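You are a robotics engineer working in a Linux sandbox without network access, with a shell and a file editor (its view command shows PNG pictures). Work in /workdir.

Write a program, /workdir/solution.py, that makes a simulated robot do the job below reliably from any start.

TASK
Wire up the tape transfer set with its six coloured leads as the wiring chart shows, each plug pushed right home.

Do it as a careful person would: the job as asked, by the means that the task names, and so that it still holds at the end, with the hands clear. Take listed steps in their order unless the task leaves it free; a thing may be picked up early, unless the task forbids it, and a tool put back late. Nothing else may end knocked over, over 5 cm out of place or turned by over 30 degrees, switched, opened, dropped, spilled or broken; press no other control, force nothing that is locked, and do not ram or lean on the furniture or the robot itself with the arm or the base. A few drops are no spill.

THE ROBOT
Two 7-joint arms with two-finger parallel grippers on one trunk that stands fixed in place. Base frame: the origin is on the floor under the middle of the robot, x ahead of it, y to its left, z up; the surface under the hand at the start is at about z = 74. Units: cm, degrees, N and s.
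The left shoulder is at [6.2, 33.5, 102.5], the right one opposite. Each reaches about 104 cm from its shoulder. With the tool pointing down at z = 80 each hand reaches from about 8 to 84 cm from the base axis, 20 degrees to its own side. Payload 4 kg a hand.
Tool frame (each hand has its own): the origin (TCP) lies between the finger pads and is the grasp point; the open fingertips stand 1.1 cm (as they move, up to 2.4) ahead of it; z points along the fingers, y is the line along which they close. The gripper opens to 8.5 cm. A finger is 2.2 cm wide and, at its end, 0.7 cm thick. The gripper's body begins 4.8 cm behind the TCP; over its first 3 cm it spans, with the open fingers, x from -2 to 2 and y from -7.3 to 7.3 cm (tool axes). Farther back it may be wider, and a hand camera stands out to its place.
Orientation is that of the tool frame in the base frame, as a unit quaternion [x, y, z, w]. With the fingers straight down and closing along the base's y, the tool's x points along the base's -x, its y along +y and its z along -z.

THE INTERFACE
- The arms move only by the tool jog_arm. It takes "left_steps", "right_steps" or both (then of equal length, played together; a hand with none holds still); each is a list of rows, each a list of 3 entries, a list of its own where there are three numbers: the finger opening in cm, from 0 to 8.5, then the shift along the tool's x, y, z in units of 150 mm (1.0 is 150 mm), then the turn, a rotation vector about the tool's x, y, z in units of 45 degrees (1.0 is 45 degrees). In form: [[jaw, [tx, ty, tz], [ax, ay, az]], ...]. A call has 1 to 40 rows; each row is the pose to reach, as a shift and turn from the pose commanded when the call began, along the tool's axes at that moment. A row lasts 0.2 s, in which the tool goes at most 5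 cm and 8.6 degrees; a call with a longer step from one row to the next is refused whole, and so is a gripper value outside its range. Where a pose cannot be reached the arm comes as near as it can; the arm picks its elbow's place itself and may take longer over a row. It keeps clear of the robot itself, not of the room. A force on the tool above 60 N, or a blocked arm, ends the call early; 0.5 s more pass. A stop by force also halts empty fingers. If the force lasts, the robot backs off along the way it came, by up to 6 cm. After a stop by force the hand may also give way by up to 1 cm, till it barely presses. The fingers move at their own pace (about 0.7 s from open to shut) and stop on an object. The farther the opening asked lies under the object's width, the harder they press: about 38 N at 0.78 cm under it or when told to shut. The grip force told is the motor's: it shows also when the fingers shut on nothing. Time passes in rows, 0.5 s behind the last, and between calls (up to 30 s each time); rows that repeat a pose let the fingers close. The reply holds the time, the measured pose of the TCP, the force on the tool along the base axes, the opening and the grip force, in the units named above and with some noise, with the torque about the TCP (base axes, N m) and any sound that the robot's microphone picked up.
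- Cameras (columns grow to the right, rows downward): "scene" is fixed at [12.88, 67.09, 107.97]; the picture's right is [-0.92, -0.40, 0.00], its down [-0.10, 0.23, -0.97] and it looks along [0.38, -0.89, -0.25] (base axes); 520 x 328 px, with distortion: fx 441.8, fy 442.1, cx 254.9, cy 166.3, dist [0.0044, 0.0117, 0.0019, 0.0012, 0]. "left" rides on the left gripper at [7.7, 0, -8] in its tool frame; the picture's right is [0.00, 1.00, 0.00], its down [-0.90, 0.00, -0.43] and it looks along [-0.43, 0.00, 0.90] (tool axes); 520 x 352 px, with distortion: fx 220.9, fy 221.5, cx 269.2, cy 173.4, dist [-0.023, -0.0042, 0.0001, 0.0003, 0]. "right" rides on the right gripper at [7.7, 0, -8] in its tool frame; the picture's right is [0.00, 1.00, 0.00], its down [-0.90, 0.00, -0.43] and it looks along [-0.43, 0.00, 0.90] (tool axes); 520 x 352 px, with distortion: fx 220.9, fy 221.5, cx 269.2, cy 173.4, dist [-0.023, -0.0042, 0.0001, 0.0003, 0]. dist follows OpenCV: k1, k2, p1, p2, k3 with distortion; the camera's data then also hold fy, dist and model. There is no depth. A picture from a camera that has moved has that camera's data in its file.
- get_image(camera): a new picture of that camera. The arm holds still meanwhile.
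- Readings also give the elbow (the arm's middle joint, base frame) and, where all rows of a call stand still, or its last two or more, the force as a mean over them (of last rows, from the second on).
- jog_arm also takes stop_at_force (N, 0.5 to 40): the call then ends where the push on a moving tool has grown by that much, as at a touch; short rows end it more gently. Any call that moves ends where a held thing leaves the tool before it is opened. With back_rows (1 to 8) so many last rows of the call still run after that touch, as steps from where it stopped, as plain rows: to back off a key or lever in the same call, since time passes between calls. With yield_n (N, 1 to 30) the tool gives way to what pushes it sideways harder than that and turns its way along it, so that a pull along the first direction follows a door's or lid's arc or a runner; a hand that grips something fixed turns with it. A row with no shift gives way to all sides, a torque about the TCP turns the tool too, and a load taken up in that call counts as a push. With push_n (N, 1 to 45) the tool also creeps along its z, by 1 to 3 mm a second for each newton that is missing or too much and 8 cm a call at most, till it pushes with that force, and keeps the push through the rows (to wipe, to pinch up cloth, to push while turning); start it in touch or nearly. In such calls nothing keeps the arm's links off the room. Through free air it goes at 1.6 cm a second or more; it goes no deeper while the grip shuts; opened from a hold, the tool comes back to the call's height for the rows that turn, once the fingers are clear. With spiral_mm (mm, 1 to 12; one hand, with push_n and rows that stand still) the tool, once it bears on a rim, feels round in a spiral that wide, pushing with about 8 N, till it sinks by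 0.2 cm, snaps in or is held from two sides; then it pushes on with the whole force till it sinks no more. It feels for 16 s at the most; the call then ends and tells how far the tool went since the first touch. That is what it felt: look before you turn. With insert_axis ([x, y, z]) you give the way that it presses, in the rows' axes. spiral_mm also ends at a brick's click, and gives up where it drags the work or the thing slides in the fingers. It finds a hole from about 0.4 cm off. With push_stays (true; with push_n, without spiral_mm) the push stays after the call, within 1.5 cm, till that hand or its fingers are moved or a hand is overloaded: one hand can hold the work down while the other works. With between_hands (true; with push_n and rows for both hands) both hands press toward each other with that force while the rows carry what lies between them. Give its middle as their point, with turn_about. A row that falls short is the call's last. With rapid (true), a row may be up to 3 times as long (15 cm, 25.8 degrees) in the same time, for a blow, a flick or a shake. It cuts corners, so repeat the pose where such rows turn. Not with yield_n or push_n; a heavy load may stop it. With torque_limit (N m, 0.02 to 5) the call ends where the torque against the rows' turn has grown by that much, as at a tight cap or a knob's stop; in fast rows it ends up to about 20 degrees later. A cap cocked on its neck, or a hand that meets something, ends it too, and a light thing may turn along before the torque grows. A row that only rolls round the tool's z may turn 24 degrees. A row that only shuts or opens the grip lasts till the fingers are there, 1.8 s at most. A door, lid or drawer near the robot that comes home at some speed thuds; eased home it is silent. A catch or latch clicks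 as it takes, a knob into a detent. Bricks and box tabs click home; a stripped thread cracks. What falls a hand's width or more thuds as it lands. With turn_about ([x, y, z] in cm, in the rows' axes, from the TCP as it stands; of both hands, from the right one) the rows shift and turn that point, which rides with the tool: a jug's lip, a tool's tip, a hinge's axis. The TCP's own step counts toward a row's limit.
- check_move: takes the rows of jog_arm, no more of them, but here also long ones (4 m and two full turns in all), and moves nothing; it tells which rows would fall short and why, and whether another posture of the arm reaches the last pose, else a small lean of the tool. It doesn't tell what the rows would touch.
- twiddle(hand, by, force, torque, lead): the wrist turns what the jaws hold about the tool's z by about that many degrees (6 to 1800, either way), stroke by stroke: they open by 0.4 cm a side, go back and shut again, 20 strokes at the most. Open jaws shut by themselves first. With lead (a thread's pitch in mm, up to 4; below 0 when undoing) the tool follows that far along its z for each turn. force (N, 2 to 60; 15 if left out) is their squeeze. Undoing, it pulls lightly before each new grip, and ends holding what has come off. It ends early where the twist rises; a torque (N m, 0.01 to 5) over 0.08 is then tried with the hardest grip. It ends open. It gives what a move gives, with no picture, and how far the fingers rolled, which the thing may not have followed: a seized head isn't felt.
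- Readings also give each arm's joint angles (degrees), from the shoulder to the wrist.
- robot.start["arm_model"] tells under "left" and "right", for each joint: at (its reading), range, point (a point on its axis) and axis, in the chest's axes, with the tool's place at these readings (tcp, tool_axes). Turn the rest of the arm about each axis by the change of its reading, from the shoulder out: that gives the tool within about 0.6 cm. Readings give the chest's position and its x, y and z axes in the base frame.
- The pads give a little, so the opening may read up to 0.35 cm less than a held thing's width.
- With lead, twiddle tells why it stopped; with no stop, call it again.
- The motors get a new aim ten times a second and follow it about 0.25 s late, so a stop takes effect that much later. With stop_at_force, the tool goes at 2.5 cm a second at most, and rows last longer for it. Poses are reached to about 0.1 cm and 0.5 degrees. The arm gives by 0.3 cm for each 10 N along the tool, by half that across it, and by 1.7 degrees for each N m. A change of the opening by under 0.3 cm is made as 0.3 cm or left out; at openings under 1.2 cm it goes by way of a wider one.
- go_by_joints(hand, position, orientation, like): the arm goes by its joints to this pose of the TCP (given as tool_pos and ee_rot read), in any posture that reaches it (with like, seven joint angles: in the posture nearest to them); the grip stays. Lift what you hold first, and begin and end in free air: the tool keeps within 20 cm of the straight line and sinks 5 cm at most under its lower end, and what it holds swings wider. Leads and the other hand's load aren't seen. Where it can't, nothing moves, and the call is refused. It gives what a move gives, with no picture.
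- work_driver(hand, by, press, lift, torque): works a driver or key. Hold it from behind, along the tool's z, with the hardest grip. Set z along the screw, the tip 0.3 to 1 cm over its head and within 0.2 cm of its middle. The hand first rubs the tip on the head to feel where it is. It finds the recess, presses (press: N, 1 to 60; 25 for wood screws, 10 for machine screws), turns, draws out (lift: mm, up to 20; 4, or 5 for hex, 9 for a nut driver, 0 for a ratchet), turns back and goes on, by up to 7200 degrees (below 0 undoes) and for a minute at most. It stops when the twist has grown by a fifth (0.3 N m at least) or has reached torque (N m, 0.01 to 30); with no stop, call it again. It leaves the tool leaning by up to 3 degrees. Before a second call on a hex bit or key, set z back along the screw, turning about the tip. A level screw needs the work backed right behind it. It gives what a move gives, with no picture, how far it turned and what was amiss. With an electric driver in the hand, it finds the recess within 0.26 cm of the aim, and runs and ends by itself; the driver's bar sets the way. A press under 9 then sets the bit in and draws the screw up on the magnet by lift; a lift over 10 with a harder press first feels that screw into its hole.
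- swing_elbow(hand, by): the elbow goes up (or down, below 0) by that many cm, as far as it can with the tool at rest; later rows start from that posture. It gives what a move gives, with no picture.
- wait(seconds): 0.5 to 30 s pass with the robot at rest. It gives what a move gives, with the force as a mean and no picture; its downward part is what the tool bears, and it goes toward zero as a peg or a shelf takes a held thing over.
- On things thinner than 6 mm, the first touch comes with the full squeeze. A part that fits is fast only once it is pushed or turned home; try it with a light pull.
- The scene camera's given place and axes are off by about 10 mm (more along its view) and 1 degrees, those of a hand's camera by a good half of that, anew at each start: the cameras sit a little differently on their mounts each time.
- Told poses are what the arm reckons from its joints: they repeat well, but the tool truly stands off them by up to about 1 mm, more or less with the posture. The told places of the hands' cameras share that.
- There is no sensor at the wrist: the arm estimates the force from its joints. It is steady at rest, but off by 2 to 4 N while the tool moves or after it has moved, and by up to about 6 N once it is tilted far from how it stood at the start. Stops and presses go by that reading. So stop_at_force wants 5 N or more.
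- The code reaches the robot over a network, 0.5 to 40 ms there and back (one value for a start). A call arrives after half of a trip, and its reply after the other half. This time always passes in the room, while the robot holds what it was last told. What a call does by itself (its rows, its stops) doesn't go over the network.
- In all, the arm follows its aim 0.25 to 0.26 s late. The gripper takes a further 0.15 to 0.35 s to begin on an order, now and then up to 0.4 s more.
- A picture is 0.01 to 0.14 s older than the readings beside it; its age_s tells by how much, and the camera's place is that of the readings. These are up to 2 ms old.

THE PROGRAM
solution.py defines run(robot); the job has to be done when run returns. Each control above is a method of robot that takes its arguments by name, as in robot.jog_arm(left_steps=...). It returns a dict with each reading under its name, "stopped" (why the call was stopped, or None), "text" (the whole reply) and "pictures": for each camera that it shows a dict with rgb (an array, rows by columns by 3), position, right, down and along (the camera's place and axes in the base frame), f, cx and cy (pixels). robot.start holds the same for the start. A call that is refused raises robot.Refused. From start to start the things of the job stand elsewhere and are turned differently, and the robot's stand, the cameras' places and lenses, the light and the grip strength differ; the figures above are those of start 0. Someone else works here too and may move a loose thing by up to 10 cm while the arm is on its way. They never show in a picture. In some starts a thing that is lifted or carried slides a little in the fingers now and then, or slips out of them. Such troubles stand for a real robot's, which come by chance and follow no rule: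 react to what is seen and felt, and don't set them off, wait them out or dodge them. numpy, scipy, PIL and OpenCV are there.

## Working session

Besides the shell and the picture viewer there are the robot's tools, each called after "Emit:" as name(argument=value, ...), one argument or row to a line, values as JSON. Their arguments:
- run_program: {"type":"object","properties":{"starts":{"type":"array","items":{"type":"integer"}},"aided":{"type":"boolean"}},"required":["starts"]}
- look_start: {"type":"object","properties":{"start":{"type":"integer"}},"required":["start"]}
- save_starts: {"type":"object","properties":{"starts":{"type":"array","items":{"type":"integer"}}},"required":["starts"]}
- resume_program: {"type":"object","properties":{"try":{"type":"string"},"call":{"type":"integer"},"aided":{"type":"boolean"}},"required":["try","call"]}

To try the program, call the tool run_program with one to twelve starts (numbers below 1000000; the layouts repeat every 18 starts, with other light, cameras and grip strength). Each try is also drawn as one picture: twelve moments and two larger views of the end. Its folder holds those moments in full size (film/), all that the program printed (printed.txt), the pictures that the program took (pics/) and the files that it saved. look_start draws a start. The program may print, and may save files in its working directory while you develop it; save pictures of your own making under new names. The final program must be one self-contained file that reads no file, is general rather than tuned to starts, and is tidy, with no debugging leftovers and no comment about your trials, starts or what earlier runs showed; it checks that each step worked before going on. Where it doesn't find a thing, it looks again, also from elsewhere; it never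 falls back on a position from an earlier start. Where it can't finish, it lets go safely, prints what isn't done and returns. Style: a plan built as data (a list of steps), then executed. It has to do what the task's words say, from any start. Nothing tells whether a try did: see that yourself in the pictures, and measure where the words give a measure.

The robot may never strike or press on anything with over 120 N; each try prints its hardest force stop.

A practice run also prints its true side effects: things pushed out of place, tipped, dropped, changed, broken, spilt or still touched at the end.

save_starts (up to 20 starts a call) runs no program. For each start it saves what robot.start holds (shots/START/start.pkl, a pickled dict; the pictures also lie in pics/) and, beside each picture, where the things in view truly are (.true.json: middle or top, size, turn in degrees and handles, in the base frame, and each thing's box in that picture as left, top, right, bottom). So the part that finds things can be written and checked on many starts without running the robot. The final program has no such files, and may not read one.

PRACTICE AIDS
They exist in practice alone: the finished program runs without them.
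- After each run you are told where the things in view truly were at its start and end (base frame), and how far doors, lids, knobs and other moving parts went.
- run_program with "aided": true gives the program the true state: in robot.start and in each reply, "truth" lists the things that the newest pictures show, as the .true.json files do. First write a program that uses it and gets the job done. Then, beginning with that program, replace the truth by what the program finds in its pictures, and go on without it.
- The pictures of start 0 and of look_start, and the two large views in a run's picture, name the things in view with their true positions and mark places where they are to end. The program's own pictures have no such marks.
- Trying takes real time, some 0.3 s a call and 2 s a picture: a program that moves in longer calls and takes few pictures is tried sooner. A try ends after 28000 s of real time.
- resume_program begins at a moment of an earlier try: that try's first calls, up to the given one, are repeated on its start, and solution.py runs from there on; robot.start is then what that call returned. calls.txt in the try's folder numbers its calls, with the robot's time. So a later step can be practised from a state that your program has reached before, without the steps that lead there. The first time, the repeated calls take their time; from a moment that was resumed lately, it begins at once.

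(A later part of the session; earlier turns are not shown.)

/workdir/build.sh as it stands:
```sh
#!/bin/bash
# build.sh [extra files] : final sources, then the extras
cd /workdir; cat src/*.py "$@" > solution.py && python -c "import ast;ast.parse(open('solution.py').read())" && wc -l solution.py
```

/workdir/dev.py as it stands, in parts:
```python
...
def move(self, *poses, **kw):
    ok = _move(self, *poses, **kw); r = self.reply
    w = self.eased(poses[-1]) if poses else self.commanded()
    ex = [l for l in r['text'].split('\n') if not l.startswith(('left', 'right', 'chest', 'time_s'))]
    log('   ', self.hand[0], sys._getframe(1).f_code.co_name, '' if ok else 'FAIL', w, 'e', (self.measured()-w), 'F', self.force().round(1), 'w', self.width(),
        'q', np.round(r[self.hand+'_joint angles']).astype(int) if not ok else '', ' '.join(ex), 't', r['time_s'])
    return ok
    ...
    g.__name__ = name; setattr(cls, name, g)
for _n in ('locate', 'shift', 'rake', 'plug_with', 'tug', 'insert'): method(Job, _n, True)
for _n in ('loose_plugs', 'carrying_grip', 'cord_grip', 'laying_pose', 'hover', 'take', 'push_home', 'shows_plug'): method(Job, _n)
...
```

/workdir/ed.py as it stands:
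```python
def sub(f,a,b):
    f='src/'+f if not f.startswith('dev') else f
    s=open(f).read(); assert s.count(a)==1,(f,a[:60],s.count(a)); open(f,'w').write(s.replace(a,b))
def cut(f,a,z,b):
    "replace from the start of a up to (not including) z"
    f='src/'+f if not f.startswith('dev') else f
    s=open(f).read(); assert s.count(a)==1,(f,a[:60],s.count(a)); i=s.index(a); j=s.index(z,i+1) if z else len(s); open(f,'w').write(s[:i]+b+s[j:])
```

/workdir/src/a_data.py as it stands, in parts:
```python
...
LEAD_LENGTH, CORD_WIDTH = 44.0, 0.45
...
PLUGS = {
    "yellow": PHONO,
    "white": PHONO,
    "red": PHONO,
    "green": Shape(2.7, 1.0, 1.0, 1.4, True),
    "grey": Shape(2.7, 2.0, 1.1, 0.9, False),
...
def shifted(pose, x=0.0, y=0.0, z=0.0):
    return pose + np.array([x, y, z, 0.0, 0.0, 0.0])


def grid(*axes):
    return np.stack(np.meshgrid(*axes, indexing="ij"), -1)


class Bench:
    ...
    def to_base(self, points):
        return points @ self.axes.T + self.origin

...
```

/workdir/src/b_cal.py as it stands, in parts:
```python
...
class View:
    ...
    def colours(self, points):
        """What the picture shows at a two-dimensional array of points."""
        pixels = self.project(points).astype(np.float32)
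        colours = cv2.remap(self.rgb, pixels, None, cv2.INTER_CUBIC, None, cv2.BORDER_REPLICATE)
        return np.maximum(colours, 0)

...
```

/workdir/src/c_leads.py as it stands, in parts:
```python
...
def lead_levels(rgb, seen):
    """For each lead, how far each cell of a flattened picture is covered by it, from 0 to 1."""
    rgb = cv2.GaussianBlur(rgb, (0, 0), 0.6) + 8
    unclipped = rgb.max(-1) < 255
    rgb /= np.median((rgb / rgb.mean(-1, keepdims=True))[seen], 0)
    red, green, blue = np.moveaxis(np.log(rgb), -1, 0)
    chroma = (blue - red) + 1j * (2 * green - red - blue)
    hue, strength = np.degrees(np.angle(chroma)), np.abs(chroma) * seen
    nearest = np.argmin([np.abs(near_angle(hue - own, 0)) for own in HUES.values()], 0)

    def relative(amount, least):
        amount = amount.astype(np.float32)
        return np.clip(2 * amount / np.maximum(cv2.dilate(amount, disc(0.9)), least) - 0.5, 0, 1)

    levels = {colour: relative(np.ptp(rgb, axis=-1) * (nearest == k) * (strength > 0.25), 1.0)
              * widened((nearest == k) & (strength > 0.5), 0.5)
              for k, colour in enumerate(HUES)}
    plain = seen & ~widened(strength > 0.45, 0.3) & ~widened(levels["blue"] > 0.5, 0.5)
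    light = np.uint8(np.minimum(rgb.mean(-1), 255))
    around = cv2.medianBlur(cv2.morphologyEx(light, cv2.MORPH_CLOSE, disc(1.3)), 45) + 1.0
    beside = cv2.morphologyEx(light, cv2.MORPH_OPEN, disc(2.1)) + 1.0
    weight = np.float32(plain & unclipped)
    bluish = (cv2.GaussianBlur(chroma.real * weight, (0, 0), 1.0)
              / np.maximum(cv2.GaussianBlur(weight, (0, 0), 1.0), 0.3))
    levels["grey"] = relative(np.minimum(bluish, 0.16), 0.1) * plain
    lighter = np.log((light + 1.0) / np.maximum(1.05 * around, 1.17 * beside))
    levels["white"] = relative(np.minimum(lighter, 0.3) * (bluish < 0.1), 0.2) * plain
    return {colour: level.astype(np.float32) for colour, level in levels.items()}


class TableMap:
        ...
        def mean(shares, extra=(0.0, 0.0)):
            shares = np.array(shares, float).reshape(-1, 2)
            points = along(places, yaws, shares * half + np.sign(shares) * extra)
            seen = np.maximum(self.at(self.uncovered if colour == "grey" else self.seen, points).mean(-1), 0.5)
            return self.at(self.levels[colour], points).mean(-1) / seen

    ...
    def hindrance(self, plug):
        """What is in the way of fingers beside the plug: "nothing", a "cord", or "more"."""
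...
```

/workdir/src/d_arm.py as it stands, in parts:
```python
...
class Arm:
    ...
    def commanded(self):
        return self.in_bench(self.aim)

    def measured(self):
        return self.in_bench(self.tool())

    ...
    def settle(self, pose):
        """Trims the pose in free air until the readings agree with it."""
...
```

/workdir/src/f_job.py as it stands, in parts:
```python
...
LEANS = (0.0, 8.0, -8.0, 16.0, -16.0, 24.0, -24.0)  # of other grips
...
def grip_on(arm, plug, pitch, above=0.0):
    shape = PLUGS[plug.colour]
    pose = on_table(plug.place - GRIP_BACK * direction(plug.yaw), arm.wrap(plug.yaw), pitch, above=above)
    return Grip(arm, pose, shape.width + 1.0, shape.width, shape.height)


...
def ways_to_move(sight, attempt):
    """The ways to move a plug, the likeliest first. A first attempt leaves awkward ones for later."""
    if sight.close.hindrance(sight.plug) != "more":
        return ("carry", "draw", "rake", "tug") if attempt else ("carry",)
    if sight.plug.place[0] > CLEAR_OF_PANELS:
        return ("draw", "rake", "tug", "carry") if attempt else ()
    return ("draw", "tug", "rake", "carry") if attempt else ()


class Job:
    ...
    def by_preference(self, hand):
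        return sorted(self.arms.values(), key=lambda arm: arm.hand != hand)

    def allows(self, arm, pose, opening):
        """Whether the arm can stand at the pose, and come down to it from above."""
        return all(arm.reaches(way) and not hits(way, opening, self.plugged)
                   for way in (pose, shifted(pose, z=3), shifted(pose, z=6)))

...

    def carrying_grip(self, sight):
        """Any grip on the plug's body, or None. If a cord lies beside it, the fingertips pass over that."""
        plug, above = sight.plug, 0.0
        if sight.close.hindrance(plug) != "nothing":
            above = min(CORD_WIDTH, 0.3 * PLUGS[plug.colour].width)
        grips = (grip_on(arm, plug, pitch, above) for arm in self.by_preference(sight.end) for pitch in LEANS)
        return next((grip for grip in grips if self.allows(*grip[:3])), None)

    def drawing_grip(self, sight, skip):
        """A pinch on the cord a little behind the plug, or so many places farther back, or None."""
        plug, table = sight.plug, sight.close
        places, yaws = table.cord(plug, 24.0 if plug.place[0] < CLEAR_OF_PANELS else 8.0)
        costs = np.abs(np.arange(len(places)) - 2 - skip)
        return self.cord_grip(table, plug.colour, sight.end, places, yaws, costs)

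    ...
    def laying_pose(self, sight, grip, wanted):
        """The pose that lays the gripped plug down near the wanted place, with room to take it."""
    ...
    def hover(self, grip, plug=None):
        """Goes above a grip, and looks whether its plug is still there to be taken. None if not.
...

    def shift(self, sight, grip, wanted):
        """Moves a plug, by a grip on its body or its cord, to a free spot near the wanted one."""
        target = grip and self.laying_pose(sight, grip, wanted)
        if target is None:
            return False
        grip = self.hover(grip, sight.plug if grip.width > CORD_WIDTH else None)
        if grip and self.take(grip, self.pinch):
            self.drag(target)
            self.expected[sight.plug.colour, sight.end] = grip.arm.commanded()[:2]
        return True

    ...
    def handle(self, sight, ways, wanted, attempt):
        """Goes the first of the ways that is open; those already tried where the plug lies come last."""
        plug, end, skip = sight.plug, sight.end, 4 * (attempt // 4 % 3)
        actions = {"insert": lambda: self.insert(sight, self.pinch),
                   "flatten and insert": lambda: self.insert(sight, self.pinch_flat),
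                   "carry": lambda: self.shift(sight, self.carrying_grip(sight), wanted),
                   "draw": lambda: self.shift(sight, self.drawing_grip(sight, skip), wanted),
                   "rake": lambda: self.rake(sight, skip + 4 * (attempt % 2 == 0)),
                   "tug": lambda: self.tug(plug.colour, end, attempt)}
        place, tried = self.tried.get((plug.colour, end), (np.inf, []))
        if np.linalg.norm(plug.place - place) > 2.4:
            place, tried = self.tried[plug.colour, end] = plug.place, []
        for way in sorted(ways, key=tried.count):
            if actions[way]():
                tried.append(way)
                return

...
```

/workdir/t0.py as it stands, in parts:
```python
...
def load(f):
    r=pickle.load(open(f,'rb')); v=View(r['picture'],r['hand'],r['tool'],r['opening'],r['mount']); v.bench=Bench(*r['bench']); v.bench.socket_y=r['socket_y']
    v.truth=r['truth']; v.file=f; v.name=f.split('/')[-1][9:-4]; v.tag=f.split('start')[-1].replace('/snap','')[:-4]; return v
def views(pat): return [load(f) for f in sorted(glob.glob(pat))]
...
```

View /workdir/v/a.png

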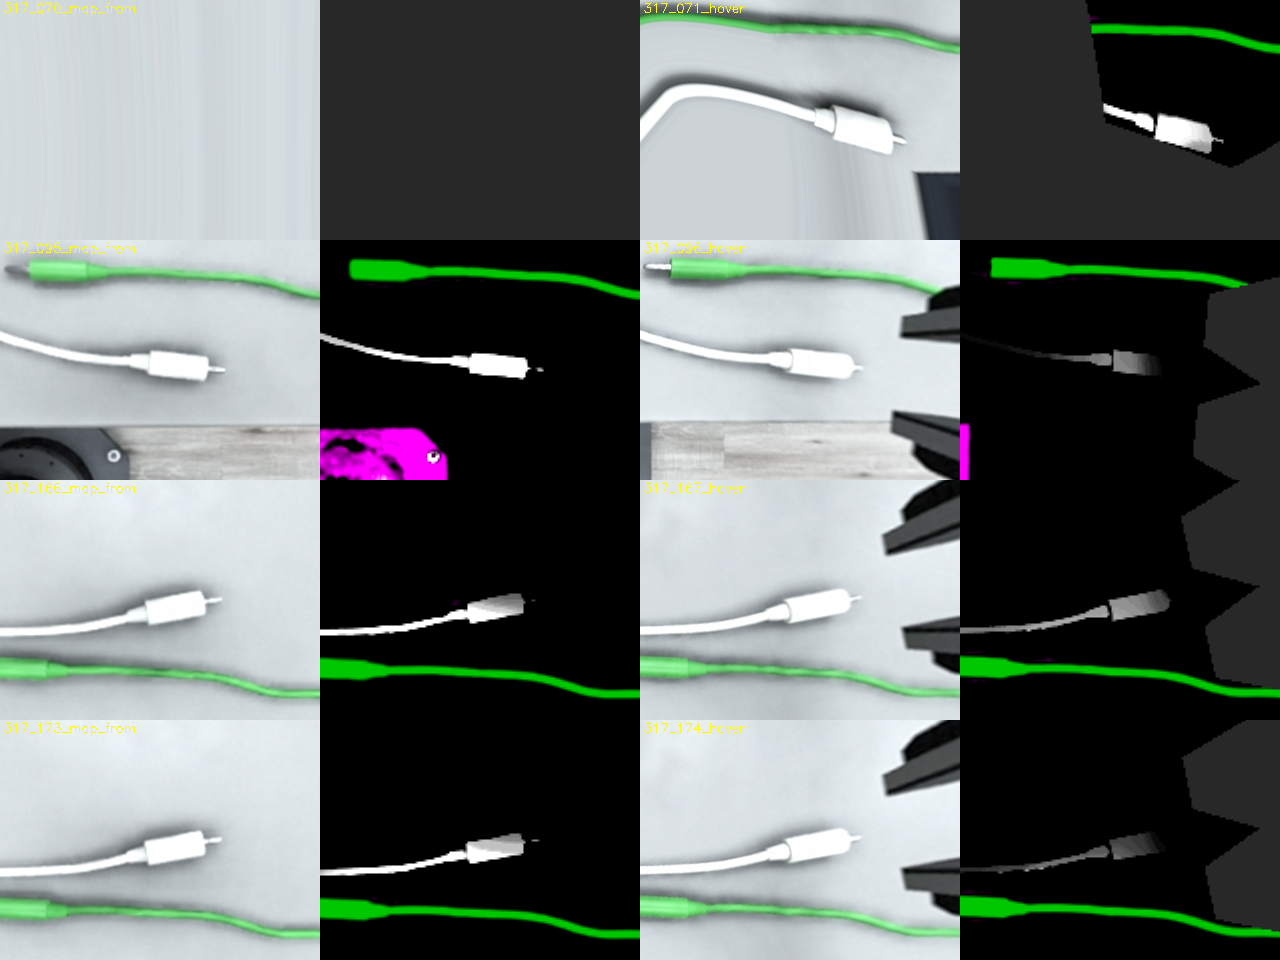

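View /workdir/v/m.png

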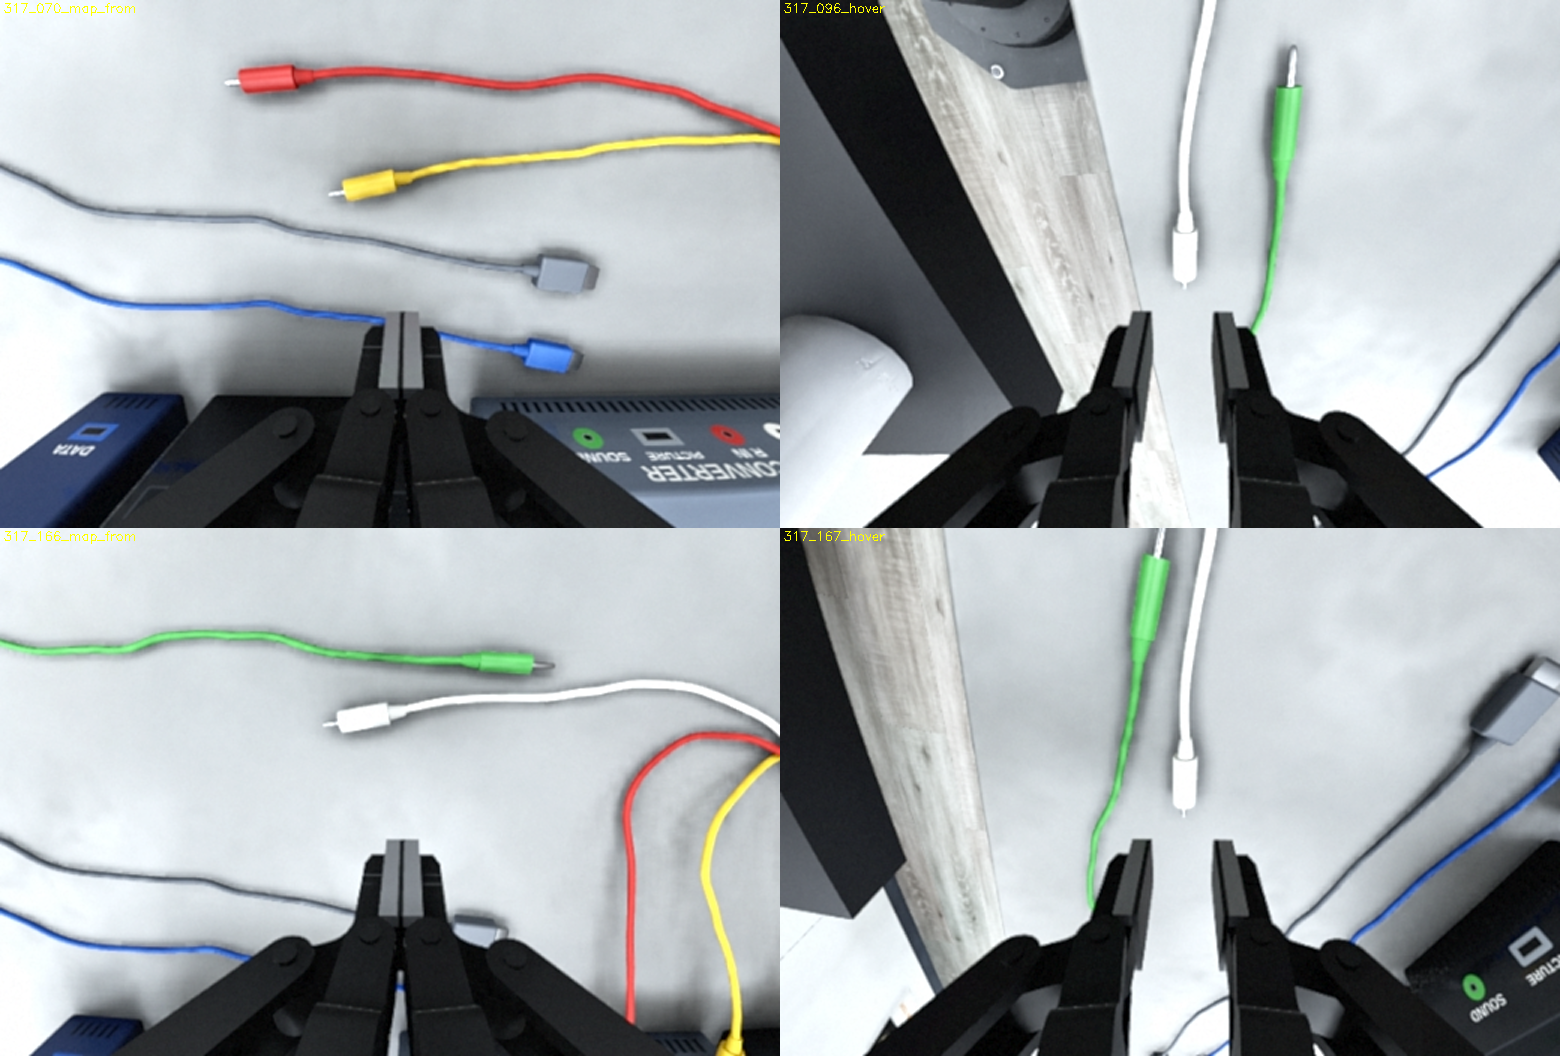

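```bash
cd /workdir && cat tfind.py | cut -c1-240; cat > tw0.py <<'E'
from t0 import *
for n,c in ((96,(-30.3,-33.9)),(167,(-22.4,-35.7)),(174,(-22.4,-35.7)),(192,(-22.4,-35.7))):
    v=views('runs/022_start317/snap_%03d*'%n)[0]
    P=grid(c[0]+np.arange(-2.4,2.5,.2),[c[1]],[74.5])[:,0,0]
    print(n,v.colours(v.bench.to_base(P)).mean(-1).round().astype(int), v.colours(v.bench.to_base(P))[[0,12]])
# exposure statistics
import collections
for d in sorted(glob.glob('runs/01[67]*')+glob.glob('runs/022*')):
    out=[]
    for f in sorted(glob.glob(d+'/snap*hover.pkl')):
        r=pickle.load(open(f,'rb')); im=r['picture']['rgb']; out.append((r['hand'],np.percentile(im[20:180,200:340].mean(-1),60)))
    print(d[5:],[ (h,int(min(x for k,x in out if k==h)),int(max(x for k,x in out if k==h))) for h in ('left','right') if any(k==h for k,_ in out)])
E
python3 tw0.py | cut -c1-200; sed -n 1,50p src/b_cal.py
```

```text
from t0 import *
from multiprocessing import Pool
def one(f):
    v=load(f); m=TableMap(v,v.bench); out=[]
    if v.name in('map_from','aim_at'): kind='pre' if v.name=='aim_at' else 'out' if m.eye[2]>96 else 'close'
    else: kind=v.name.split('_')[0]
    for col in PLUGS:
        if v.name not in('out','map_from','aim_at') and not v.name.endswith(col): continue
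        if col=='blue': 
            out+=[(kind,col,'?',p.score,0,0,0,v.tag,p.place) for p in m.plugs(col)]; continue
        T=true_plugs(v,col)
        if v.name=='aim_at':
            tp=v.bench.from_base(v.tool_position); T=[t for t in T if np.linalg.norm(t[0][:2]-tp[:2])<1.6]
            if not T: continue
        F=m.plugs(col); used=set()
        for c,yaw,_ in T:
            if c[2]>75.3:
                sh=m.eye+(c-m.eye)*(m.eye[2]-m.z)/(m.eye[2]-c[2]); used|={k for k,p in enumerate(F) if np.linalg.norm(p.place-sh[:2])<3}; continue
            near=[k for k,p in enumerate(F) if np.linalg.norm(p.place-c[:2])<1.5]; used|=set(near)
            if m.at(m.seen,along(c[:2],yaw,patch(-3,2.5,0,1.3))).min()<.5: continue
            if near:
                p=F[near[0]]; e=p.place-c[:2]; out.append((kind,col,'hit',p.score,e@direction(yaw),e@direction(yaw+90),near_angle(p.yaw-yaw,0),v.tag,c[:2],f,m.hindrance(p)))
            else: out.append((kind,col,'miss',0,0,0,0,v.tag,c[:2],f))
        if v.name!='aim_at': out+=[(kind,col,'false',p.score,0,0,0,v.tag,p.place,f) for k,p in enumerate(F) if k not in used and -33<p.place[0]]
    return out
if __name__=='__main__':
    cv2.setNumThreads(1)
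    fs=[f for pat in sys.argv[1:] for f in sorted(glob.glob(pat)) if '012_start24' not in f and f.split('/')[-1][9:12] in('out','clo','pre','map','aim') and int(f.split('/')[-1][5:8])%3==0]
    t=time.time(); R=sum(Pool(2).map(one,fs),[]); print(len(fs),time.time()-t); pickle.dump(R,open('/tmp/R.pkl','wb'))
    print(np.histogram([r[3] for r in R if r[2]=='?'],np.arange(.2,1.01,.1))[0])
    for kind in('out','close','pre'):
      for col in PLUGS:
        H=np.array([r[3:7] for r in R if r[:3]==(kind,col,'hit')]); Fa=sorted([r[3] for r in R if r[:3]==(kind,col,'false')])[::-1]
        if len(H): print(kind,col,len(H),'miss',sum(r[:3]==(kind,col,'miss') for r in R),'sc',np.percentile(H[:,0],[0,3,10,50]),'mean',H[:,1:].mean(0),'sd',H[:,1:].std(0),'false',np.array(Fa[:3]),sum(x>.4 for x in Fa))
    print('reversed',[(r[7],r[1],round(r[3],2)) for r in R if r[2]=='hit' and abs(r[6])>90][:30])

# ---------------------------------------------------------------- pictures

class View:
    """A hand camera's picture. `mount` corrects its told place: a shift and a rotation vector."""

    def __init__(self, picture, hand, tool, opening, mount):
        self.picture, self.hand, self.opening, self.mount = picture, hand, opening, mount
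        self.tool_position, self.tool_axes = tool
        self.rgb = np.asarray(picture["rgb"], np.float32)

    def camera(self):
        """The camera's place and axes in the base frame."""
        axes = np.array([self.picture[key] for key in ("right", "down", "along")]).T
        return (np.asarray(self.picture["position"]) + axes @ self.mount[:3],
                axes @ Rotation.from_rotvec(self.mount[3:]).as_matrix())

    def project(self, points):
        """Pixels of points of the base frame."""
        centre, axes = self.camera()
        seen = (points - centre) @ axes
        depth = np.maximum(seen[..., 2], 0.4 * np.linalg.norm(seen, axis=-1))
        x, y = seen[..., 0] / depth, seen[..., 1] / depth
        k1, k2, p1, p2, k3 = self.picture["dist"]
        r2 = x * x + y * y
        radial = 1 + r2 * (k1 + r2 * (k2 + r2 * k3))
        x, y = (x * radial + 2 * p1 * x * y + p2 * (r2 + 2 * x * x),
                y * radial + p1 * (r2 + 2 * y * y) + 2 * p2 * x * y)
        return np.stack([self.picture["f"] * x + self.picture["cx"],
                         self.picture["fy"] * y + self.picture["cy"]], -1)

    def colours(self, points):
        """What the picture shows at a two-dimensional array of points."""
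        pixels = self.project(points).astype(np.float32)
        colours = cv2.remap(self.rgb, pixels, None, cv2.INTER_CUBIC, None, cv2.BORDER_REPLICATE)
        return np.maximum(colours, 0)

    def shows(self, points):
        """Which points lie in the picture and are not behind the hand's own fingers."""
        pixels = self.project(points)
        inside = ((pixels > 2) & (pixels < np.array(self.rgb.shape[1::-1]) - 3)).all(-1)
        eye = (self.camera()[0] - self.tool_position) @ self.tool_axes
        ray = (points - self.tool_position) @ self.tool_axes - eye
        hit = eye + ray * ((1.2 - eye[0]) / np.minimum(ray[..., :1], -1e-6))
        aside, ahead = np.abs(hit[..., 1]) - self.opening / 2, hit[..., 2]
        finger = ((ahead < FINGER_REACH + 0.3) & (aside < 1.5 + 1.3 * np.maximum(0, -0.3 - ahead))
                  & (aside > -0.3 - 0.45 * (FINGER_REACH - ahead)))
        return inside & ~finger & (ahead > -4.6)

    def on_tool(self, points):Traceback (most recent call last):
  File "/workdir/tw0.py", line 5, in <module>
    print(n,v.colours(v.bench.to_base(P)).mean(-1).round().astype(int), v.colours(v.bench.to_base(P))[[0,12]])
            ~~~~~~~~~^^^^^^^^^^^^^^^^^^^^
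  File "<string>", line 193, in colours
cv2.error: OpenCV(4.12.0) /io/opencv/modules/imgproc/src/imgwarp.cpp:1821: error: (-215:Assertion failed) ((map1.type() == CV_32FC2 || map1.type() == CV_16SC2) && map2.empty()) || (map1.type() == CV_32FC1 && map2.type() == CV_32FC1) in function 'remap'
```

```bash
cd /workdir && sed -i 's/\[74.5\])\[:,0,0\]/[74.5])[:,:,0]/; s/print(n,v.colours.*/C=v.colours(v.bench.to_base(P))[:,0]; print(n,C.mean(-1).round().astype(int), C[0].round(), C[12].round())/' tw0.py && python3 tw0.py | cut -c1-200
```

```text
96 [205 206 207 209 206 198 192 177 143 119 254 254 254 254 254 258 139 150 177 196 204 211 212 212 212] [198. 206. 212.] [253. 255. 255.]
167 [184 189 189 190 192 191 185 171 138 118 254 253 254 255 255 256 151 149 172 190 204 209 211 212 211] [176. 186. 190.] [253. 255. 254.]
174 [190 194 195 194 196 198 193 178 145 118 261 254 254 255 254 255 171 151 175 194 207 213 218 217 215] [183. 191. 196.] [254. 254. 255.]
192 [181 186 185 187 188 188 174 161 130 125 256 255 255 255 255 259 142 142 171 188 199 207 209 208 207] [173. 182. 187.] [255. 255. 254.]
016_start18 []
016_start19 []
016_start23 []
016_start25 []
016_start26 []
016_start27 []
016_start30 []
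016_start31 []
016_start32 []
016_start33 []
016_start34 []
016_start35 []
017_start200 [('left', 127, 154), ('right', 105, 136)]
017_start201 [('left', 126, 165), ('right', 129, 161)]
017_start202 [('left', 140, 175), ('right', 115, 179)]
017_start204 [('left', 142, 188), ('right', 164, 183)]
017_start208 [('left', 110, 136), ('right', 109, 147)]
017_start209 [('left', 139, 148), ('right', 67, 147)]
017_start23 [('left', 125, 148), ('right', 97, 171)]
017_start27 [('left', 121, 151), ('right', 115, 140)]
017_start30 [('left', 121, 151), ('right', 76, 136)]
017_start33 [('left', 180, 222), ('right', 166, 198)]
017_start34 [('left', 144, 182), ('right', 82, 134)]
017_start35 [('left', 137, 160), ('right', 124, 173)]
022_start306 [('left', 140, 181), ('right', 152, 198)]
022_start307 [('left', 126, 173), ('right', 96, 149)]
022_start308 [('left', 173, 201), ('right', 158, 205)]
022_start309 [('left', 121, 145), ('right', 122, 155)]
022_start313 [('left', 154, 182), ('right', 155, 197)]
022_start314 [('left', 134, 167), ('right', 110, 165)]
022_start316 [('left', 118, 138), ('right', 104, 149)]
022_start317 [('left', 171, 186), ('right', 142, 244)]
022_start318 [('left', 167, 194), ('right', 135, 181)]
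022_start319 [('left', 138, 159), ('right', 160, 203)]
022_start320 [('left', 125, 137), ('right', 120, 140)]
022_start322 [('left', 139, 181), ('right', 117, 155)]
```

```bash
cd /workdir && sed -n '2088,2101p;2152,2166p' runs/022_start319/out.txt | cut -c1-260; grep -h "FAIL" runs/022*/out.txt | cut -c1-230 | head -40; cat mkres.py | cut -c1-200
```

```text
    r travel  [ -23.11  -52.71   82.85 -227.58    0.      0.  ] e [ 0.08  0.04  0.08  0.17  0.2  -0.16] F [ 0.4  0.9 -0.7] w 2.66 q   t 2071.6
  LOOK 253 hover
   hover [Grip(right, [ -23.11  -52.71   76.85 -227.58    0.      0.  ], 2.65, 1.65, 0.80), Plug(blue, [-23.32 -52.48], 132.42, 0.76)] -> Grip(right, [ -23.    -52.6    76.85 -228.11    0.      0.  ], 2.65, 1.65, 0.80)
    r take  [ -23.    -52.6    78.35 -228.11    0.      0.  ] e [ 0.01  0.04  0.03  0.19  0.26 -0.01] F [-0.9  1.1  0.3] w 2.66 q   t 2073.1
    r take  [ -23.    -52.6    77.4  -228.11    0.      0.  ] e [ 0.08 -0.    0.11  0.19  0.26 -0.01] F [0.5 1.8 0.8] w 2.66 q   t 2074.2
    r pinch  [ -23.    -52.6    76.65 -228.11    0.      0.  ] e [ 0.25  0.05  0.42  0.08  0.19 -0.42] F [1.4 3.2 8.2] w 2.74 q   t 2075.5
    r pinch  [ -23.    -52.6    77.12 -228.11    0.      0.  ] e [ 0.1   0.03  0.16  0.19  0.2  -0.16] F [0.6 1.6 2.4] w 2.74 q   t 2076.6
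    r pinch  [ -23.    -52.6    77.12 -228.11   -0.      0.  ] e [ 0.11  0.02  0.2   0.19  0.2  -0.16] F [0.8 0.1 3.2] w 2.18 q   t 2077.9
    r pinch  [ -23.    -52.6    77.12 -228.11   -0.      0.  ] e [ 0.13  0.04  0.18  0.08  0.2  -0.16] F [0.7 1.2 2.9] w 1.89 q   t 2079.0
    r pinch FAIL [ -22.91  -52.65   77.32 -228.17    0.26   -0.01] e [0. 0. 0. 0. 0. 0.] F [0.2 0.2 0.1] w 0.22 q [  0  30   5 138 -12  13 -32] stops so far: 1, the hardest at 60 N stopped in row 4 (right hand): the force on the tool passed its limit at 60 N (
    r let_go  [ -22.91  -52.65   77.32 -228.17    0.26   -0.01] e [ 0.  0.  0.  0.  0. -0.] F [0.1 0.2 0.1] w 2.63 q  stops so far: 1, the hardest at 60 N t 2082.1
    r let_go  [ -22.91  -52.65   83.32 -228.17    0.26   -0.01] e [-0.06  0.    0.06  0.1   0.   -0.  ] F [0.7 0.2 0.6] w 2.63 q  stops so far: 1, the hardest at 60 N t 2083.3
    r let_go  [ -22.91  -52.65   83.32 -228.17    0.26   -0.01] e [-0.06  0.    0.05  0.1   0.   -0.  ] F [0.8 0.3 0.6] w 0.0 q  stops so far: 1, the hardest at 60 N t 2084.9
   take [Grip(right, [ -23.    -52.6    76.85 -228.11    0.      0.  ], 2.65, 1.65, 0.80), .] -> False
>> insert [Plug(blue, [-20.97 -50.75], 120.69, 0.85), .]
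 < insert [Plug(blue, [-20.97 -50.75], 120.69, 0.85), .] -> False
>> insert [Plug(blue, [-20.97 -50.75], 120.69, 0.85), .]
 < insert [Plug(blue, [-20.97 -50.75], 120.69, 0.85), .] -> False
   cord_grip [., blue, right, arr(40, 2), arr(40,)] -> None
>> shift [Plug(blue, [-20.97 -50.75], 120.69, 0.85), None, [-20.97 -50.75]]
 < shift [Plug(blue, [-20.97 -50.75], 120.69, 0.85), None, [-20.97 -50.75]] -> False
>> rake [Plug(blue, [-20.97 -50.75], 120.69, 0.85), 0]
    r travel  [-19.   -54.67  82.55 -90.     0.    12.  ] e [ 0.01  0.02 -0.02  0.04 -0.24 -0.07] F [1.2 1.2 0.3] w 0.0 q  stops so far: 1, the hardest at 60 N t 2132.3
    r rake  [-17.5  -54.67  78.55 -90.     0.    12.  ] e [-0.01  0.03  0.01  0.04 -0.24 -0.07] F [0.7 1.  0.1] w 0.0 q  stops so far: 1, the hardest at 60 N t 2133.6
    r rake FAIL [-17.5  -54.67  76.55 -90.     0.    12.  ] e [-0.02  0.05  1.04  0.04 -0.24 -0.07] F [2.  0.3 2.6] w 0.0 q [-11  30  -4 139  -6  -2 104] stops so far: 1, the hardest at 60 N stopped in row 6 (right hand): the force on the tool changed by as mu
    r rake FAIL [-21.   -54.67  77.39 -90.07  -0.37   9.02] e [0.37 0.04 0.17 0.12 0.22 0.87] F [-0.3  2.3  3.5] w 0.0 q [-12  29  -4 143  -5  -2 104] stops so far: 2, the hardest at 60 N stopped in row 9 (right hand): the force on the tool passed its limit at
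    r rake  [-20.13 -54.63  83.56 -89.95  -0.16   9.9 ] e [ 0.13 -0.06 -0.01 -0.    0.    0.32] F [ 1.   1.  -0.5] w 0.0 q  stops so far: 2, the hardest at 60 N t 2139.0
 < rake [Plug(blue, [-20.97 -50.75], 120.69, 0.85), 0] -> True
AGAIN plug_in blue right 3 took 22
    r plug_with FAIL [-18.56 -37.54  78.71 -57.89  24.     0.  ] e [11.89 -8.04  3.76 57.77  0.37  0.02] F [0.1 0.2 1.3] w 0.0 q [ 38  27  35 139  58 -13 110] stopped in row 4 (right hand): the held thing left the tool; the comman
    r drag FAIL [-13.07 -43.81  79.03 -25.91   8.     0.  ] e [ 6.92 -1.17 -0.88 14.96 -0.73 -0.11] F [ 0.6 -0.8 -8.9] w 0.16 q [ -7  37 -25 121  46  25 114] stopped in row 6 (right hand): the force on the tool changed by as much 
    r pinch_flat FAIL [-30.18 -33.18  76.75 -95.29   8.     0.  ] e [ 0.02 -0.06 -0.01  0.11 -0.03 -0.29] F [1.1 0.3 1.9] w 1.15 q [ 36  32  15 137  -4  16  65] stopped in row 2 (right hand): the held thing left the tool; the comm
    r drag FAIL [-17.43  -0.68  78.9   20.     0.     0.  ] e [ 2.67 -5.22  0.19  0.11  0.19 -0.27] F [2.4 0.2 0. ] w 0.24 q [ 25  50 -28  85  28  51 138] stopped in row 8 (right hand): the force on the tool changed by as much as 
    r drag FAIL [-21.99  -0.6   78.9   30.     0.     0.  ] e [ 4.46 -5.85  0.14  0.12  0.36  0.02] F [ 2.7 -0.5  1.4] w 0.24 q [ 25  48 -29  91  29  48 144] stopped in row 8 (right hand): the force on the tool changed by as much 
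    r drag FAIL [-22.71  -1.18  78.9   30.     0.     0.  ] e [ 4.56 -5.9   0.26 -0.38  0.58 -0.04] F [ 1.3 -0.2 -0.4] w 0.29 q [ 24  48 -31  93  31  47 142] stopped in row 9 (right hand): the force on the tool changed by as much 
    l let_go FAIL [ -3.26 -30.77  85.23   0.51  22.85   0.94] e [0. 0. 0. 0. 0. 0.] F [-0.4 -1.1 -1.6] w 4.0 q [ 51  66 -13  36  34  69 115]  t 1817.2
    l let_go FAIL [ -3.26 -30.77  91.23   0.51  22.85   0.94] e [ 0.22 -0.39  1.14 -0.59  1.28 -1.17] F [-0.8 -1.8 -0.3] w 4.0 q [ 52  63 -14  30  33  75 119]  t 1818.5
    r lay_down FAIL [-15.96 -73.7   76.55 -97.71   0.     0.  ] e [-0.01  0.11  0.6  -0.19 -0.    0.  ] F [ 0.5 -1.5 -0.6] w 1.68 q [-24  32   0 130   1  18 105] stopped in row 4 (right hand): the force on the tool changed by as m
    l rake FAIL [ -3.86   2.61  76.55  90.     0.   -12.  ] e [-0.   -0.02  0.22  0.37  0.04 -0.09] F [ 1.5 -1.5  1.2] w 0.0 q [  4  36   1 125   5   8  81] stopped in row 8 (left hand): the force on the tool changed by as much as
    r rake FAIL [ -6.1  -29.67  76.55 -90.     0.    12.  ] e [ 0.03 -0.01  0.68 -0.05 -0.16 -0.3 ] F [-1.7 -1.9 -0.3] w 0.0 q [ 47  42   6 104   9  25  39] stopped in row 8 (right hand): the force on the tool changed by as much a
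    r lay_down FAIL [-16.89 -24.05  76.55 -60.     0.     0.  ] e [ 0.02  0.06  0.74  0.12 -0.1  -0.06] F [ 0.1 -2.2  1.7] w 0.32 q [ 44  43 -13 101  14  37  56] stopped in row 4 (right hand): the force on the tool changed by as m
    r plug_with FAIL [ -3.43 -12.59  80.35   0.     8.     0.  ] e [ 0.01 -0.05  0.07 -0.15  0.14  0.01] F [ 0.7 -1.6 -0.3] w 0.0 q [ 42  57 -22  65  29  58 111] stopped in row 4 (right hand): the held thing left the tool; the com
    r rake FAIL [ -9.88 -16.68  76.55 -90.     0.    12.  ] e [ 0.17  0.08  0.29  0.03 -0.16  0.51] F [ 0.3 -1.2  2.4] w 0.0 q [63 49 11 89  3 36 31] stopped in row 8 (right hand): the force on the tool changed by as much as was a
    r rake FAIL [-21.84 -11.67  76.55 -90.     0.    12.  ] e [0.07 0.07 0.52 0.15 0.18 0.02] F [-1.4 -2.7  0.7] w 0.0 q [74 48  6 90 11 39 11] stopped in row 8 (right hand): the force on the tool changed by as much as was asked; 
    l rake FAIL [-16.36 -32.75  76.56  90.     0.   -12.  ] e [ 2.02  0.26  0.47  0.52  0.1  -1.16] F [2.5 0.6 3.5] w 0.0 q [ 66  42  14 107   4  25  29] stopped in row 8 (left hand): the force on the tool changed by as much as wa
    l park FAIL [-20.94 -63.57 100.   280.09  31.62   1.42] e [ -0.07   0.07 -13.89  -0.48  -7.    -1.03] F [ 0.9 -0.9  0.4] w 0.0 q [  62   74  -38   22   34   64 -174]  t 1315.9
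    l park FAIL [-23.56 -64.82 100.   289.99  31.75  -0.18] e [  0.03  -0.01 -14.29   0.23  -7.14   0.44] F [ 2.  -0.  -0.6] w 0.0 q [  78   73   38   22  -39   65 -174]  t 1432.0
    l park FAIL [-24.   -67.55 100.   -60.29  36.47  -2.68] e [-0.14 -0.02 -4.76 -0.24 -2.2   0.66] F [1.6 0.6 0.9] w 0.0 q [ 68  68 -36  24  45  60 155]  t 1526.4
    r pinch FAIL [ -22.91  -52.65   77.32 -228.17    0.26   -0.01] e [0. 0. 0. 0. 0. 0.] F [0.2 0.2 0.1] w 0.22 q [  0  30   5 138 -12  13 -32] stops so far: 1, the hardest at 60 N stopped in row 4 (right hand): the force on the t
    r rake FAIL [-17.5  -54.67  76.55 -90.     0.    12.  ] e [-0.02  0.05  1.04  0.04 -0.24 -0.07] F [2.  0.3 2.6] w 0.0 q [-11  30  -4 139  -6  -2 104] stops so far: 1, the hardest at 60 N stopped in row 6 (right hand): the forc
    r rake FAIL [-21.   -54.67  77.39 -90.07  -0.37   9.02] e [0.37 0.04 0.17 0.12 0.22 0.87] F [-0.3  2.3  3.5] w 0.0 q [-12  29  -4 143  -5  -2 104] stops so far: 2, the hardest at 60 N stopped in row 9 (right hand): the force o
# mkres.py RUN TIME 'colour end' ... : writes dres.py, which restores the program's state at that time
import sys,glob,pickle,re
run,T=sys.argv[1],float(sys.argv[2]); mounts={}
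for f in sorted(glob.glob('runs/%s/snap_*'%run))[14:]:
    r=pickle.load(open(f,'rb')); mounts[r['hand']]=[float(x) for x in r['mount']]
    if len(mounts)==2: break
done=[];exp={}
for b in open('runs/%s/out.txt'%run).read().split('\nSTEP ')[1:]:
    h=b.split('\n')[0].split()
    if float(h[-1])>=T: break
    if re.search(r'push_home.*True',b): done.append((h[1],h[2]))
    for m in re.finditer(r'< locate \[\d+, (\w+), (\w+)\] -> Plug\(\w+, \[\s*(\S+)\s+(\S+)\s*\]',b): exp[m.group(1),m.group(2)]=[float(m.group(3)),float(m.group(4))]
steps=[tuple(a.split()) for a in sys.argv[3:]]
open('dres.py','w').write('''
def restore(job, attempt):
    job.bench.place(*%r); job.bench.socket_y.update(%r)
    for h, m in %r.items(): job.arms[h].mount[:] = m; job.arms[h].heading = job.arms[h].wrap(job.arms[h].commanded()[3])
    job.plugged |= {socket_of(*p) for p in %r}
    for c in CHART:
        for e in SIDE: job.expected[c, e] = np.array(%r.get((c, e), [-16, -30 + 20 * SIDE[e]]), float)
    for c, e in %r: pass
    return True
CAP = %f
PLAN[:] = [Step('r', restore, ())] + [_step(Step('s%%d' %% k, Job.plug_in, a)) for k, a in enumerate(%r)] + [_step(Step('f', Job.clear_hands, ()))]
'''%(tuple(float(x) for x in r['bench']),{k:float(v) for k,v in r['socket_y'].items()},mounts,done,exp,steps,T+450,steps))
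```

```bash
cd /workdir && mkdir -p old/src022 && cp src/*.py old/src022/ && cat > e1.py <<'E'
from ed import *
sub('src/c_leads.py','''    unclipped = rgb.max(-1) < 255
''','''    unclipped = rgb.max(-1) < 255
    glare = np.clip((rgb - 245) / 16, 0, 1).mean(-1)  # what is burnt out is brighter than it reads
''')
sub('src/c_leads.py','''    light = np.uint8(np.minimum(rgb.mean(-1), 255))
''','''    light = np.uint8(np.minimum(rgb.mean(-1) * (0.7 + 0.25 * glare), 255))
''')
sub('src/f_job.py','''    def shift(self, sight, grip, wanted):''','''    def slide(self, sight, wanted):
        """Presses the fingertips on a plug and slides it away, which needs no room beside it."""
        shape = PLUGS[sight.plug.colour]
        grip = self.body_grip(sight, shape.height - 0.1 * shape.round, 0.6 * shape.round)
        target = grip and self.laying_pose(sight, grip, wanted)
        if target is None:
            return False
        grip = self.hover(grip, sight.plug)
        if grip:
            arm, pose = grip.arm, grip.pose
            arm.move(shifted(pose, z=1.5), step=2.5)
            arm.settle(shifted(pose, z=1.5))
            arm.move(shifted(pose, z=-0.25), step=0.4, hold=2)
            rise = arm.measured()[2] - pose[2] - 0.25
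            arm.move(shifted(pose, z=rise), shifted(target, z=rise), step=0.4, turn=3.0)
            arm.move(shifted(arm.commanded(), z=6), step=2.0)
            self.expected[sight.plug.colour, sight.end] = target[:2]
        return True

    def shift(self, sight, grip, wanted):''')
cut('src/f_job.py','''    def carrying_grip(self, sight):''','''    def drawing_grip''','''    def body_grip(self, sight, above, opening):
        """Any grip on the plug's body with the fingertips that far above the table, or None."""
        grips = (grip_on(arm, sight.plug, pitch, above)._replace(opening=opening)
                 for arm in self.by_preference(sight.end) for pitch in LEANS)
        return next((grip for grip in grips if self.allows(*grip[:3])), None)

    def carrying_grip(self, sight):
        """A grip to carry the plug by, or None. If a cord lies beside it, the fingertips pass over that."""
        width, free = PLUGS[sight.plug.colour].width, sight.close.hindrance(sight.plug) == "nothing"
        return self.body_grip(sight, 0.0 if free else min(CORD_WIDTH, 0.3 * width), width + 1.0)

''')
sub('src/f_job.py','''                   "rake": lambda''','''                   "slide": lambda: self.slide(sight, wanted),
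                   "rake": lambda''')
sub('src/f_job.py','''    return ("draw", "tug", "rake", "carry") if attempt else ()''','''    return ("slide", "draw", "tug", "carry") if attempt else ()''')
sub('dev.py',"('locate', 'shift', 'rake',","('locate', 'shift', 'slide', 'rake',")
E
cat ed.py; python3 e1.py; grep -n "def drawing_grip" src/f_job.py; grep "^STEP" runs/022_start319/out.txt | sed -n 24,40p; head -3 runs/022_start319/calls.txt | cut -c1-150
```

```text
def sub(f,a,b):
    f='src/'+f if not f.startswith('dev') else f
    s=open(f).read(); assert s.count(a)==1,(f,a[:60],s.count(a)); open(f,'w').write(s.replace(a,b))
def cut(f,a,z,b):
    "replace from the start of a up to (not including) z"
    f='src/'+f if not f.startswith('dev') else f
    s=open(f).read(); assert s.count(a)==1,(f,a[:60],s.count(a)); i=s.index(a); j=s.index(z,i+1) if z else len(s); open(f,'w').write(s[:i]+b+s[j:])
185:    def drawing_grip(self, sight, skip):
STEP draw_out grey n=0 t 619.4
STEP draw_out blue n=0 t 633.0
STEP draw_out green n=0 t 638.0
STEP plug_in blue left n=0 t 642.7
STEP plug_in green left n=0 t 647.6
STEP plug_in grey left n=0 t 697.1
STEP plug_in blue left n=1 t 701.5
STEP plug_in blue left n=2 t 711.3
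STEP plug_in blue left n=3 t 748.8
STEP plug_in grey left n=1 t 779.8
STEP plug_in grey left n=2 t 817.9
STEP plug_in grey left n=3 t 863.3
STEP plug_in blue left n=4 t 909.0
STEP plug_in blue left n=5 t 939.6
STEP plug_in blue left n=6 t 991.1
STEP plug_in grey left n=4 t 1033.2
STEP plug_in grey left n=5 t 1145.3
1 2.4 s go_by_joints
2 4.9 s go_by_joints
3 8.8 s jog_armTraceback (most recent call last):
  File "/workdir/e1.py", line 2, in <module>
    sub('src/c_leads.py','''    unclipped = rgb.max(-1) < 255
    ~~~^^^^^^^^^^^^^^^^^^^^^^^^^^^^^^^^^^^^^^^^^^^^^^^^^^^^^^
    ''','''    unclipped = rgb.max(-1) < 255
    ^^^^^^^^^^^^^^^^^^^^^^^^^^^^^^^^^^^^^^^^
        glare = np.clip((rgb - 245) / 16, 0, 1).mean(-1)  # what is burnt out is brighter than it reads
        ^^^^^^^^^^^^^^^^^^^^^^^^^^^^^^^^^^^^^^^^^^^^^^^^^^^^^^^^^^^^^^^^^^^^^^^^^^^^^^^^^^^^^^^^^^^^^^^
    ''')
    ^^^^
  File "/workdir/ed.py", line 3, in sub
    s=open(f).read(); assert s.count(a)==1,(f,a[:60],s.count(a)); open(f,'w').write(s.replace(a,b))
      ~~~~^^^
FileNotFoundError: [Errno 2] No such file or directory: 'src/src/c_leads.py'
```

```bash
cd /workdir && sed -i "s#'src/#'#g" e1.py && python3 e1.py && python3 mkres.py 022_start319 748.7 'blue left' 'grey left' 'grey right' 'green right' 'blue right' && sed -i 's/^CAP = .*/CAP = 1500/' dres.py && ./build.sh dev.py dres.py && awk '$2>746 && $2<751' runs/022_start319/calls.txt; (timeout 560 python3 tfind.py 'runs/022_start317/snap*' 'runs/017_start33/snap*' 'runs/022_start308/snap*' | grep "white\|^[0-9]" | cut -c1-200)
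```

```text
1449 solution.py
503 746.2 s jog_arm
504 747.3 s jog_arm
505 748.8 s jog_arm
158 49.57787013053894
out white 36 miss 0 sc [0.41 0.49 0.61 0.89] mean [-0.12 -0.02  5.72] sd [ 0.28  0.11 29.15] false [0.37 0.35 0.28] 0
close white 24 miss 0 sc [0.58 0.61 0.71 0.95] mean [ 0.01 -0.08  0.84] sd [0.1  0.1  0.61] false [0.54 0.51 0.32] 2
reversed [('317_132_map_from', 'white', np.float32(0.41)), ('308_015_map_from', 'grey', np.float32(0.48)), ('308_027_map_from', 'grey', np.float32(0.48))]
```

Emit:
resume_program(
  try="022_start319",
  call=505,
  aided=true,
)

```text
start 319: the program ran to its end; ended at 1020 s after 179 calls; force stops 0; side effects: none; picture: runs/023_start319/film.png
truly, at the start (base frame, cm): yellow lead middle [47.4, -0.7, 74.3]; yellow plug middle [47.2, 23.4, 74.6], turned 1.0 degrees; yellow plug middle [50.8, -24.3, 74.6], turned -158.0 degrees; white lead middle [33.1, -3.7, 74.3]; white plug middle [30.8, 20.3, 74.6], turned 5.0 degrees; white plug middle [35.2, -27.8, 74.6], turned -175.0 degrees; red lead middle [38.4, -3.1, 74.3]; red plug middle [38.3, 21.0, 74.6], turned 0.0 degrees; red plug middle [38.4, -27.3, 74.6], turned -180.0 degrees; grey lead middle [48.6, -9.2, 74.3]; grey plug middle [49.8, 14.5, 74.5], turned -7.0 degrees; grey plug middle [46.7, -32.9, 74.5], turned 170.0 degrees; green lead middle [32.9, -18.0, 74.2]; green plug middle [31.5, 6.3, 74.5], turned 3.0 degrees; green plug middle [34.3, -42.3, 74.5], turned -177.0 degrees; blue lead middle [50.7, -19.0, 74.4]
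truly, at the end (base frame, cm): yellow lead middle [44.3, 7.5, 75.8]; yellow plug middle [55.1, 18.1, 78.0], turned -90.0 degrees; yellow plug middle [55.1, 5.5, 78.0], turned -89.0 degrees; white lead middle [42.6, 8.5, 76.1]; white plug middle [55.1, 14.7, 78.0], turned -90.0 degrees; white plug middle [55.1, 2.1, 78.0], turned -90.0 degrees; red lead middle [42.7, 5.3, 75.8]; red plug middle [55.1, 11.3, 78.0], turned -90.0 degrees; red plug middle [55.1, -1.3, 78.0], turned -90.0 degrees; grey lead middle [44.0, -16.9, 76.0]; grey plug middle [55.1, -5.5, 78.0], turned -90.0 degrees; grey plug middle [55.1, -22.5, 77.9], turned -89.0 degrees; green lead middle [43.6, -20.4, 75.8]; green plug middle [55.3, -9.5, 78.0], turned -90.0 degrees; green plug middle [55.3, -27.5, 78.0], turned -89.0 degrees; blue lead middle [44.3, -23.5, 75.8]
```

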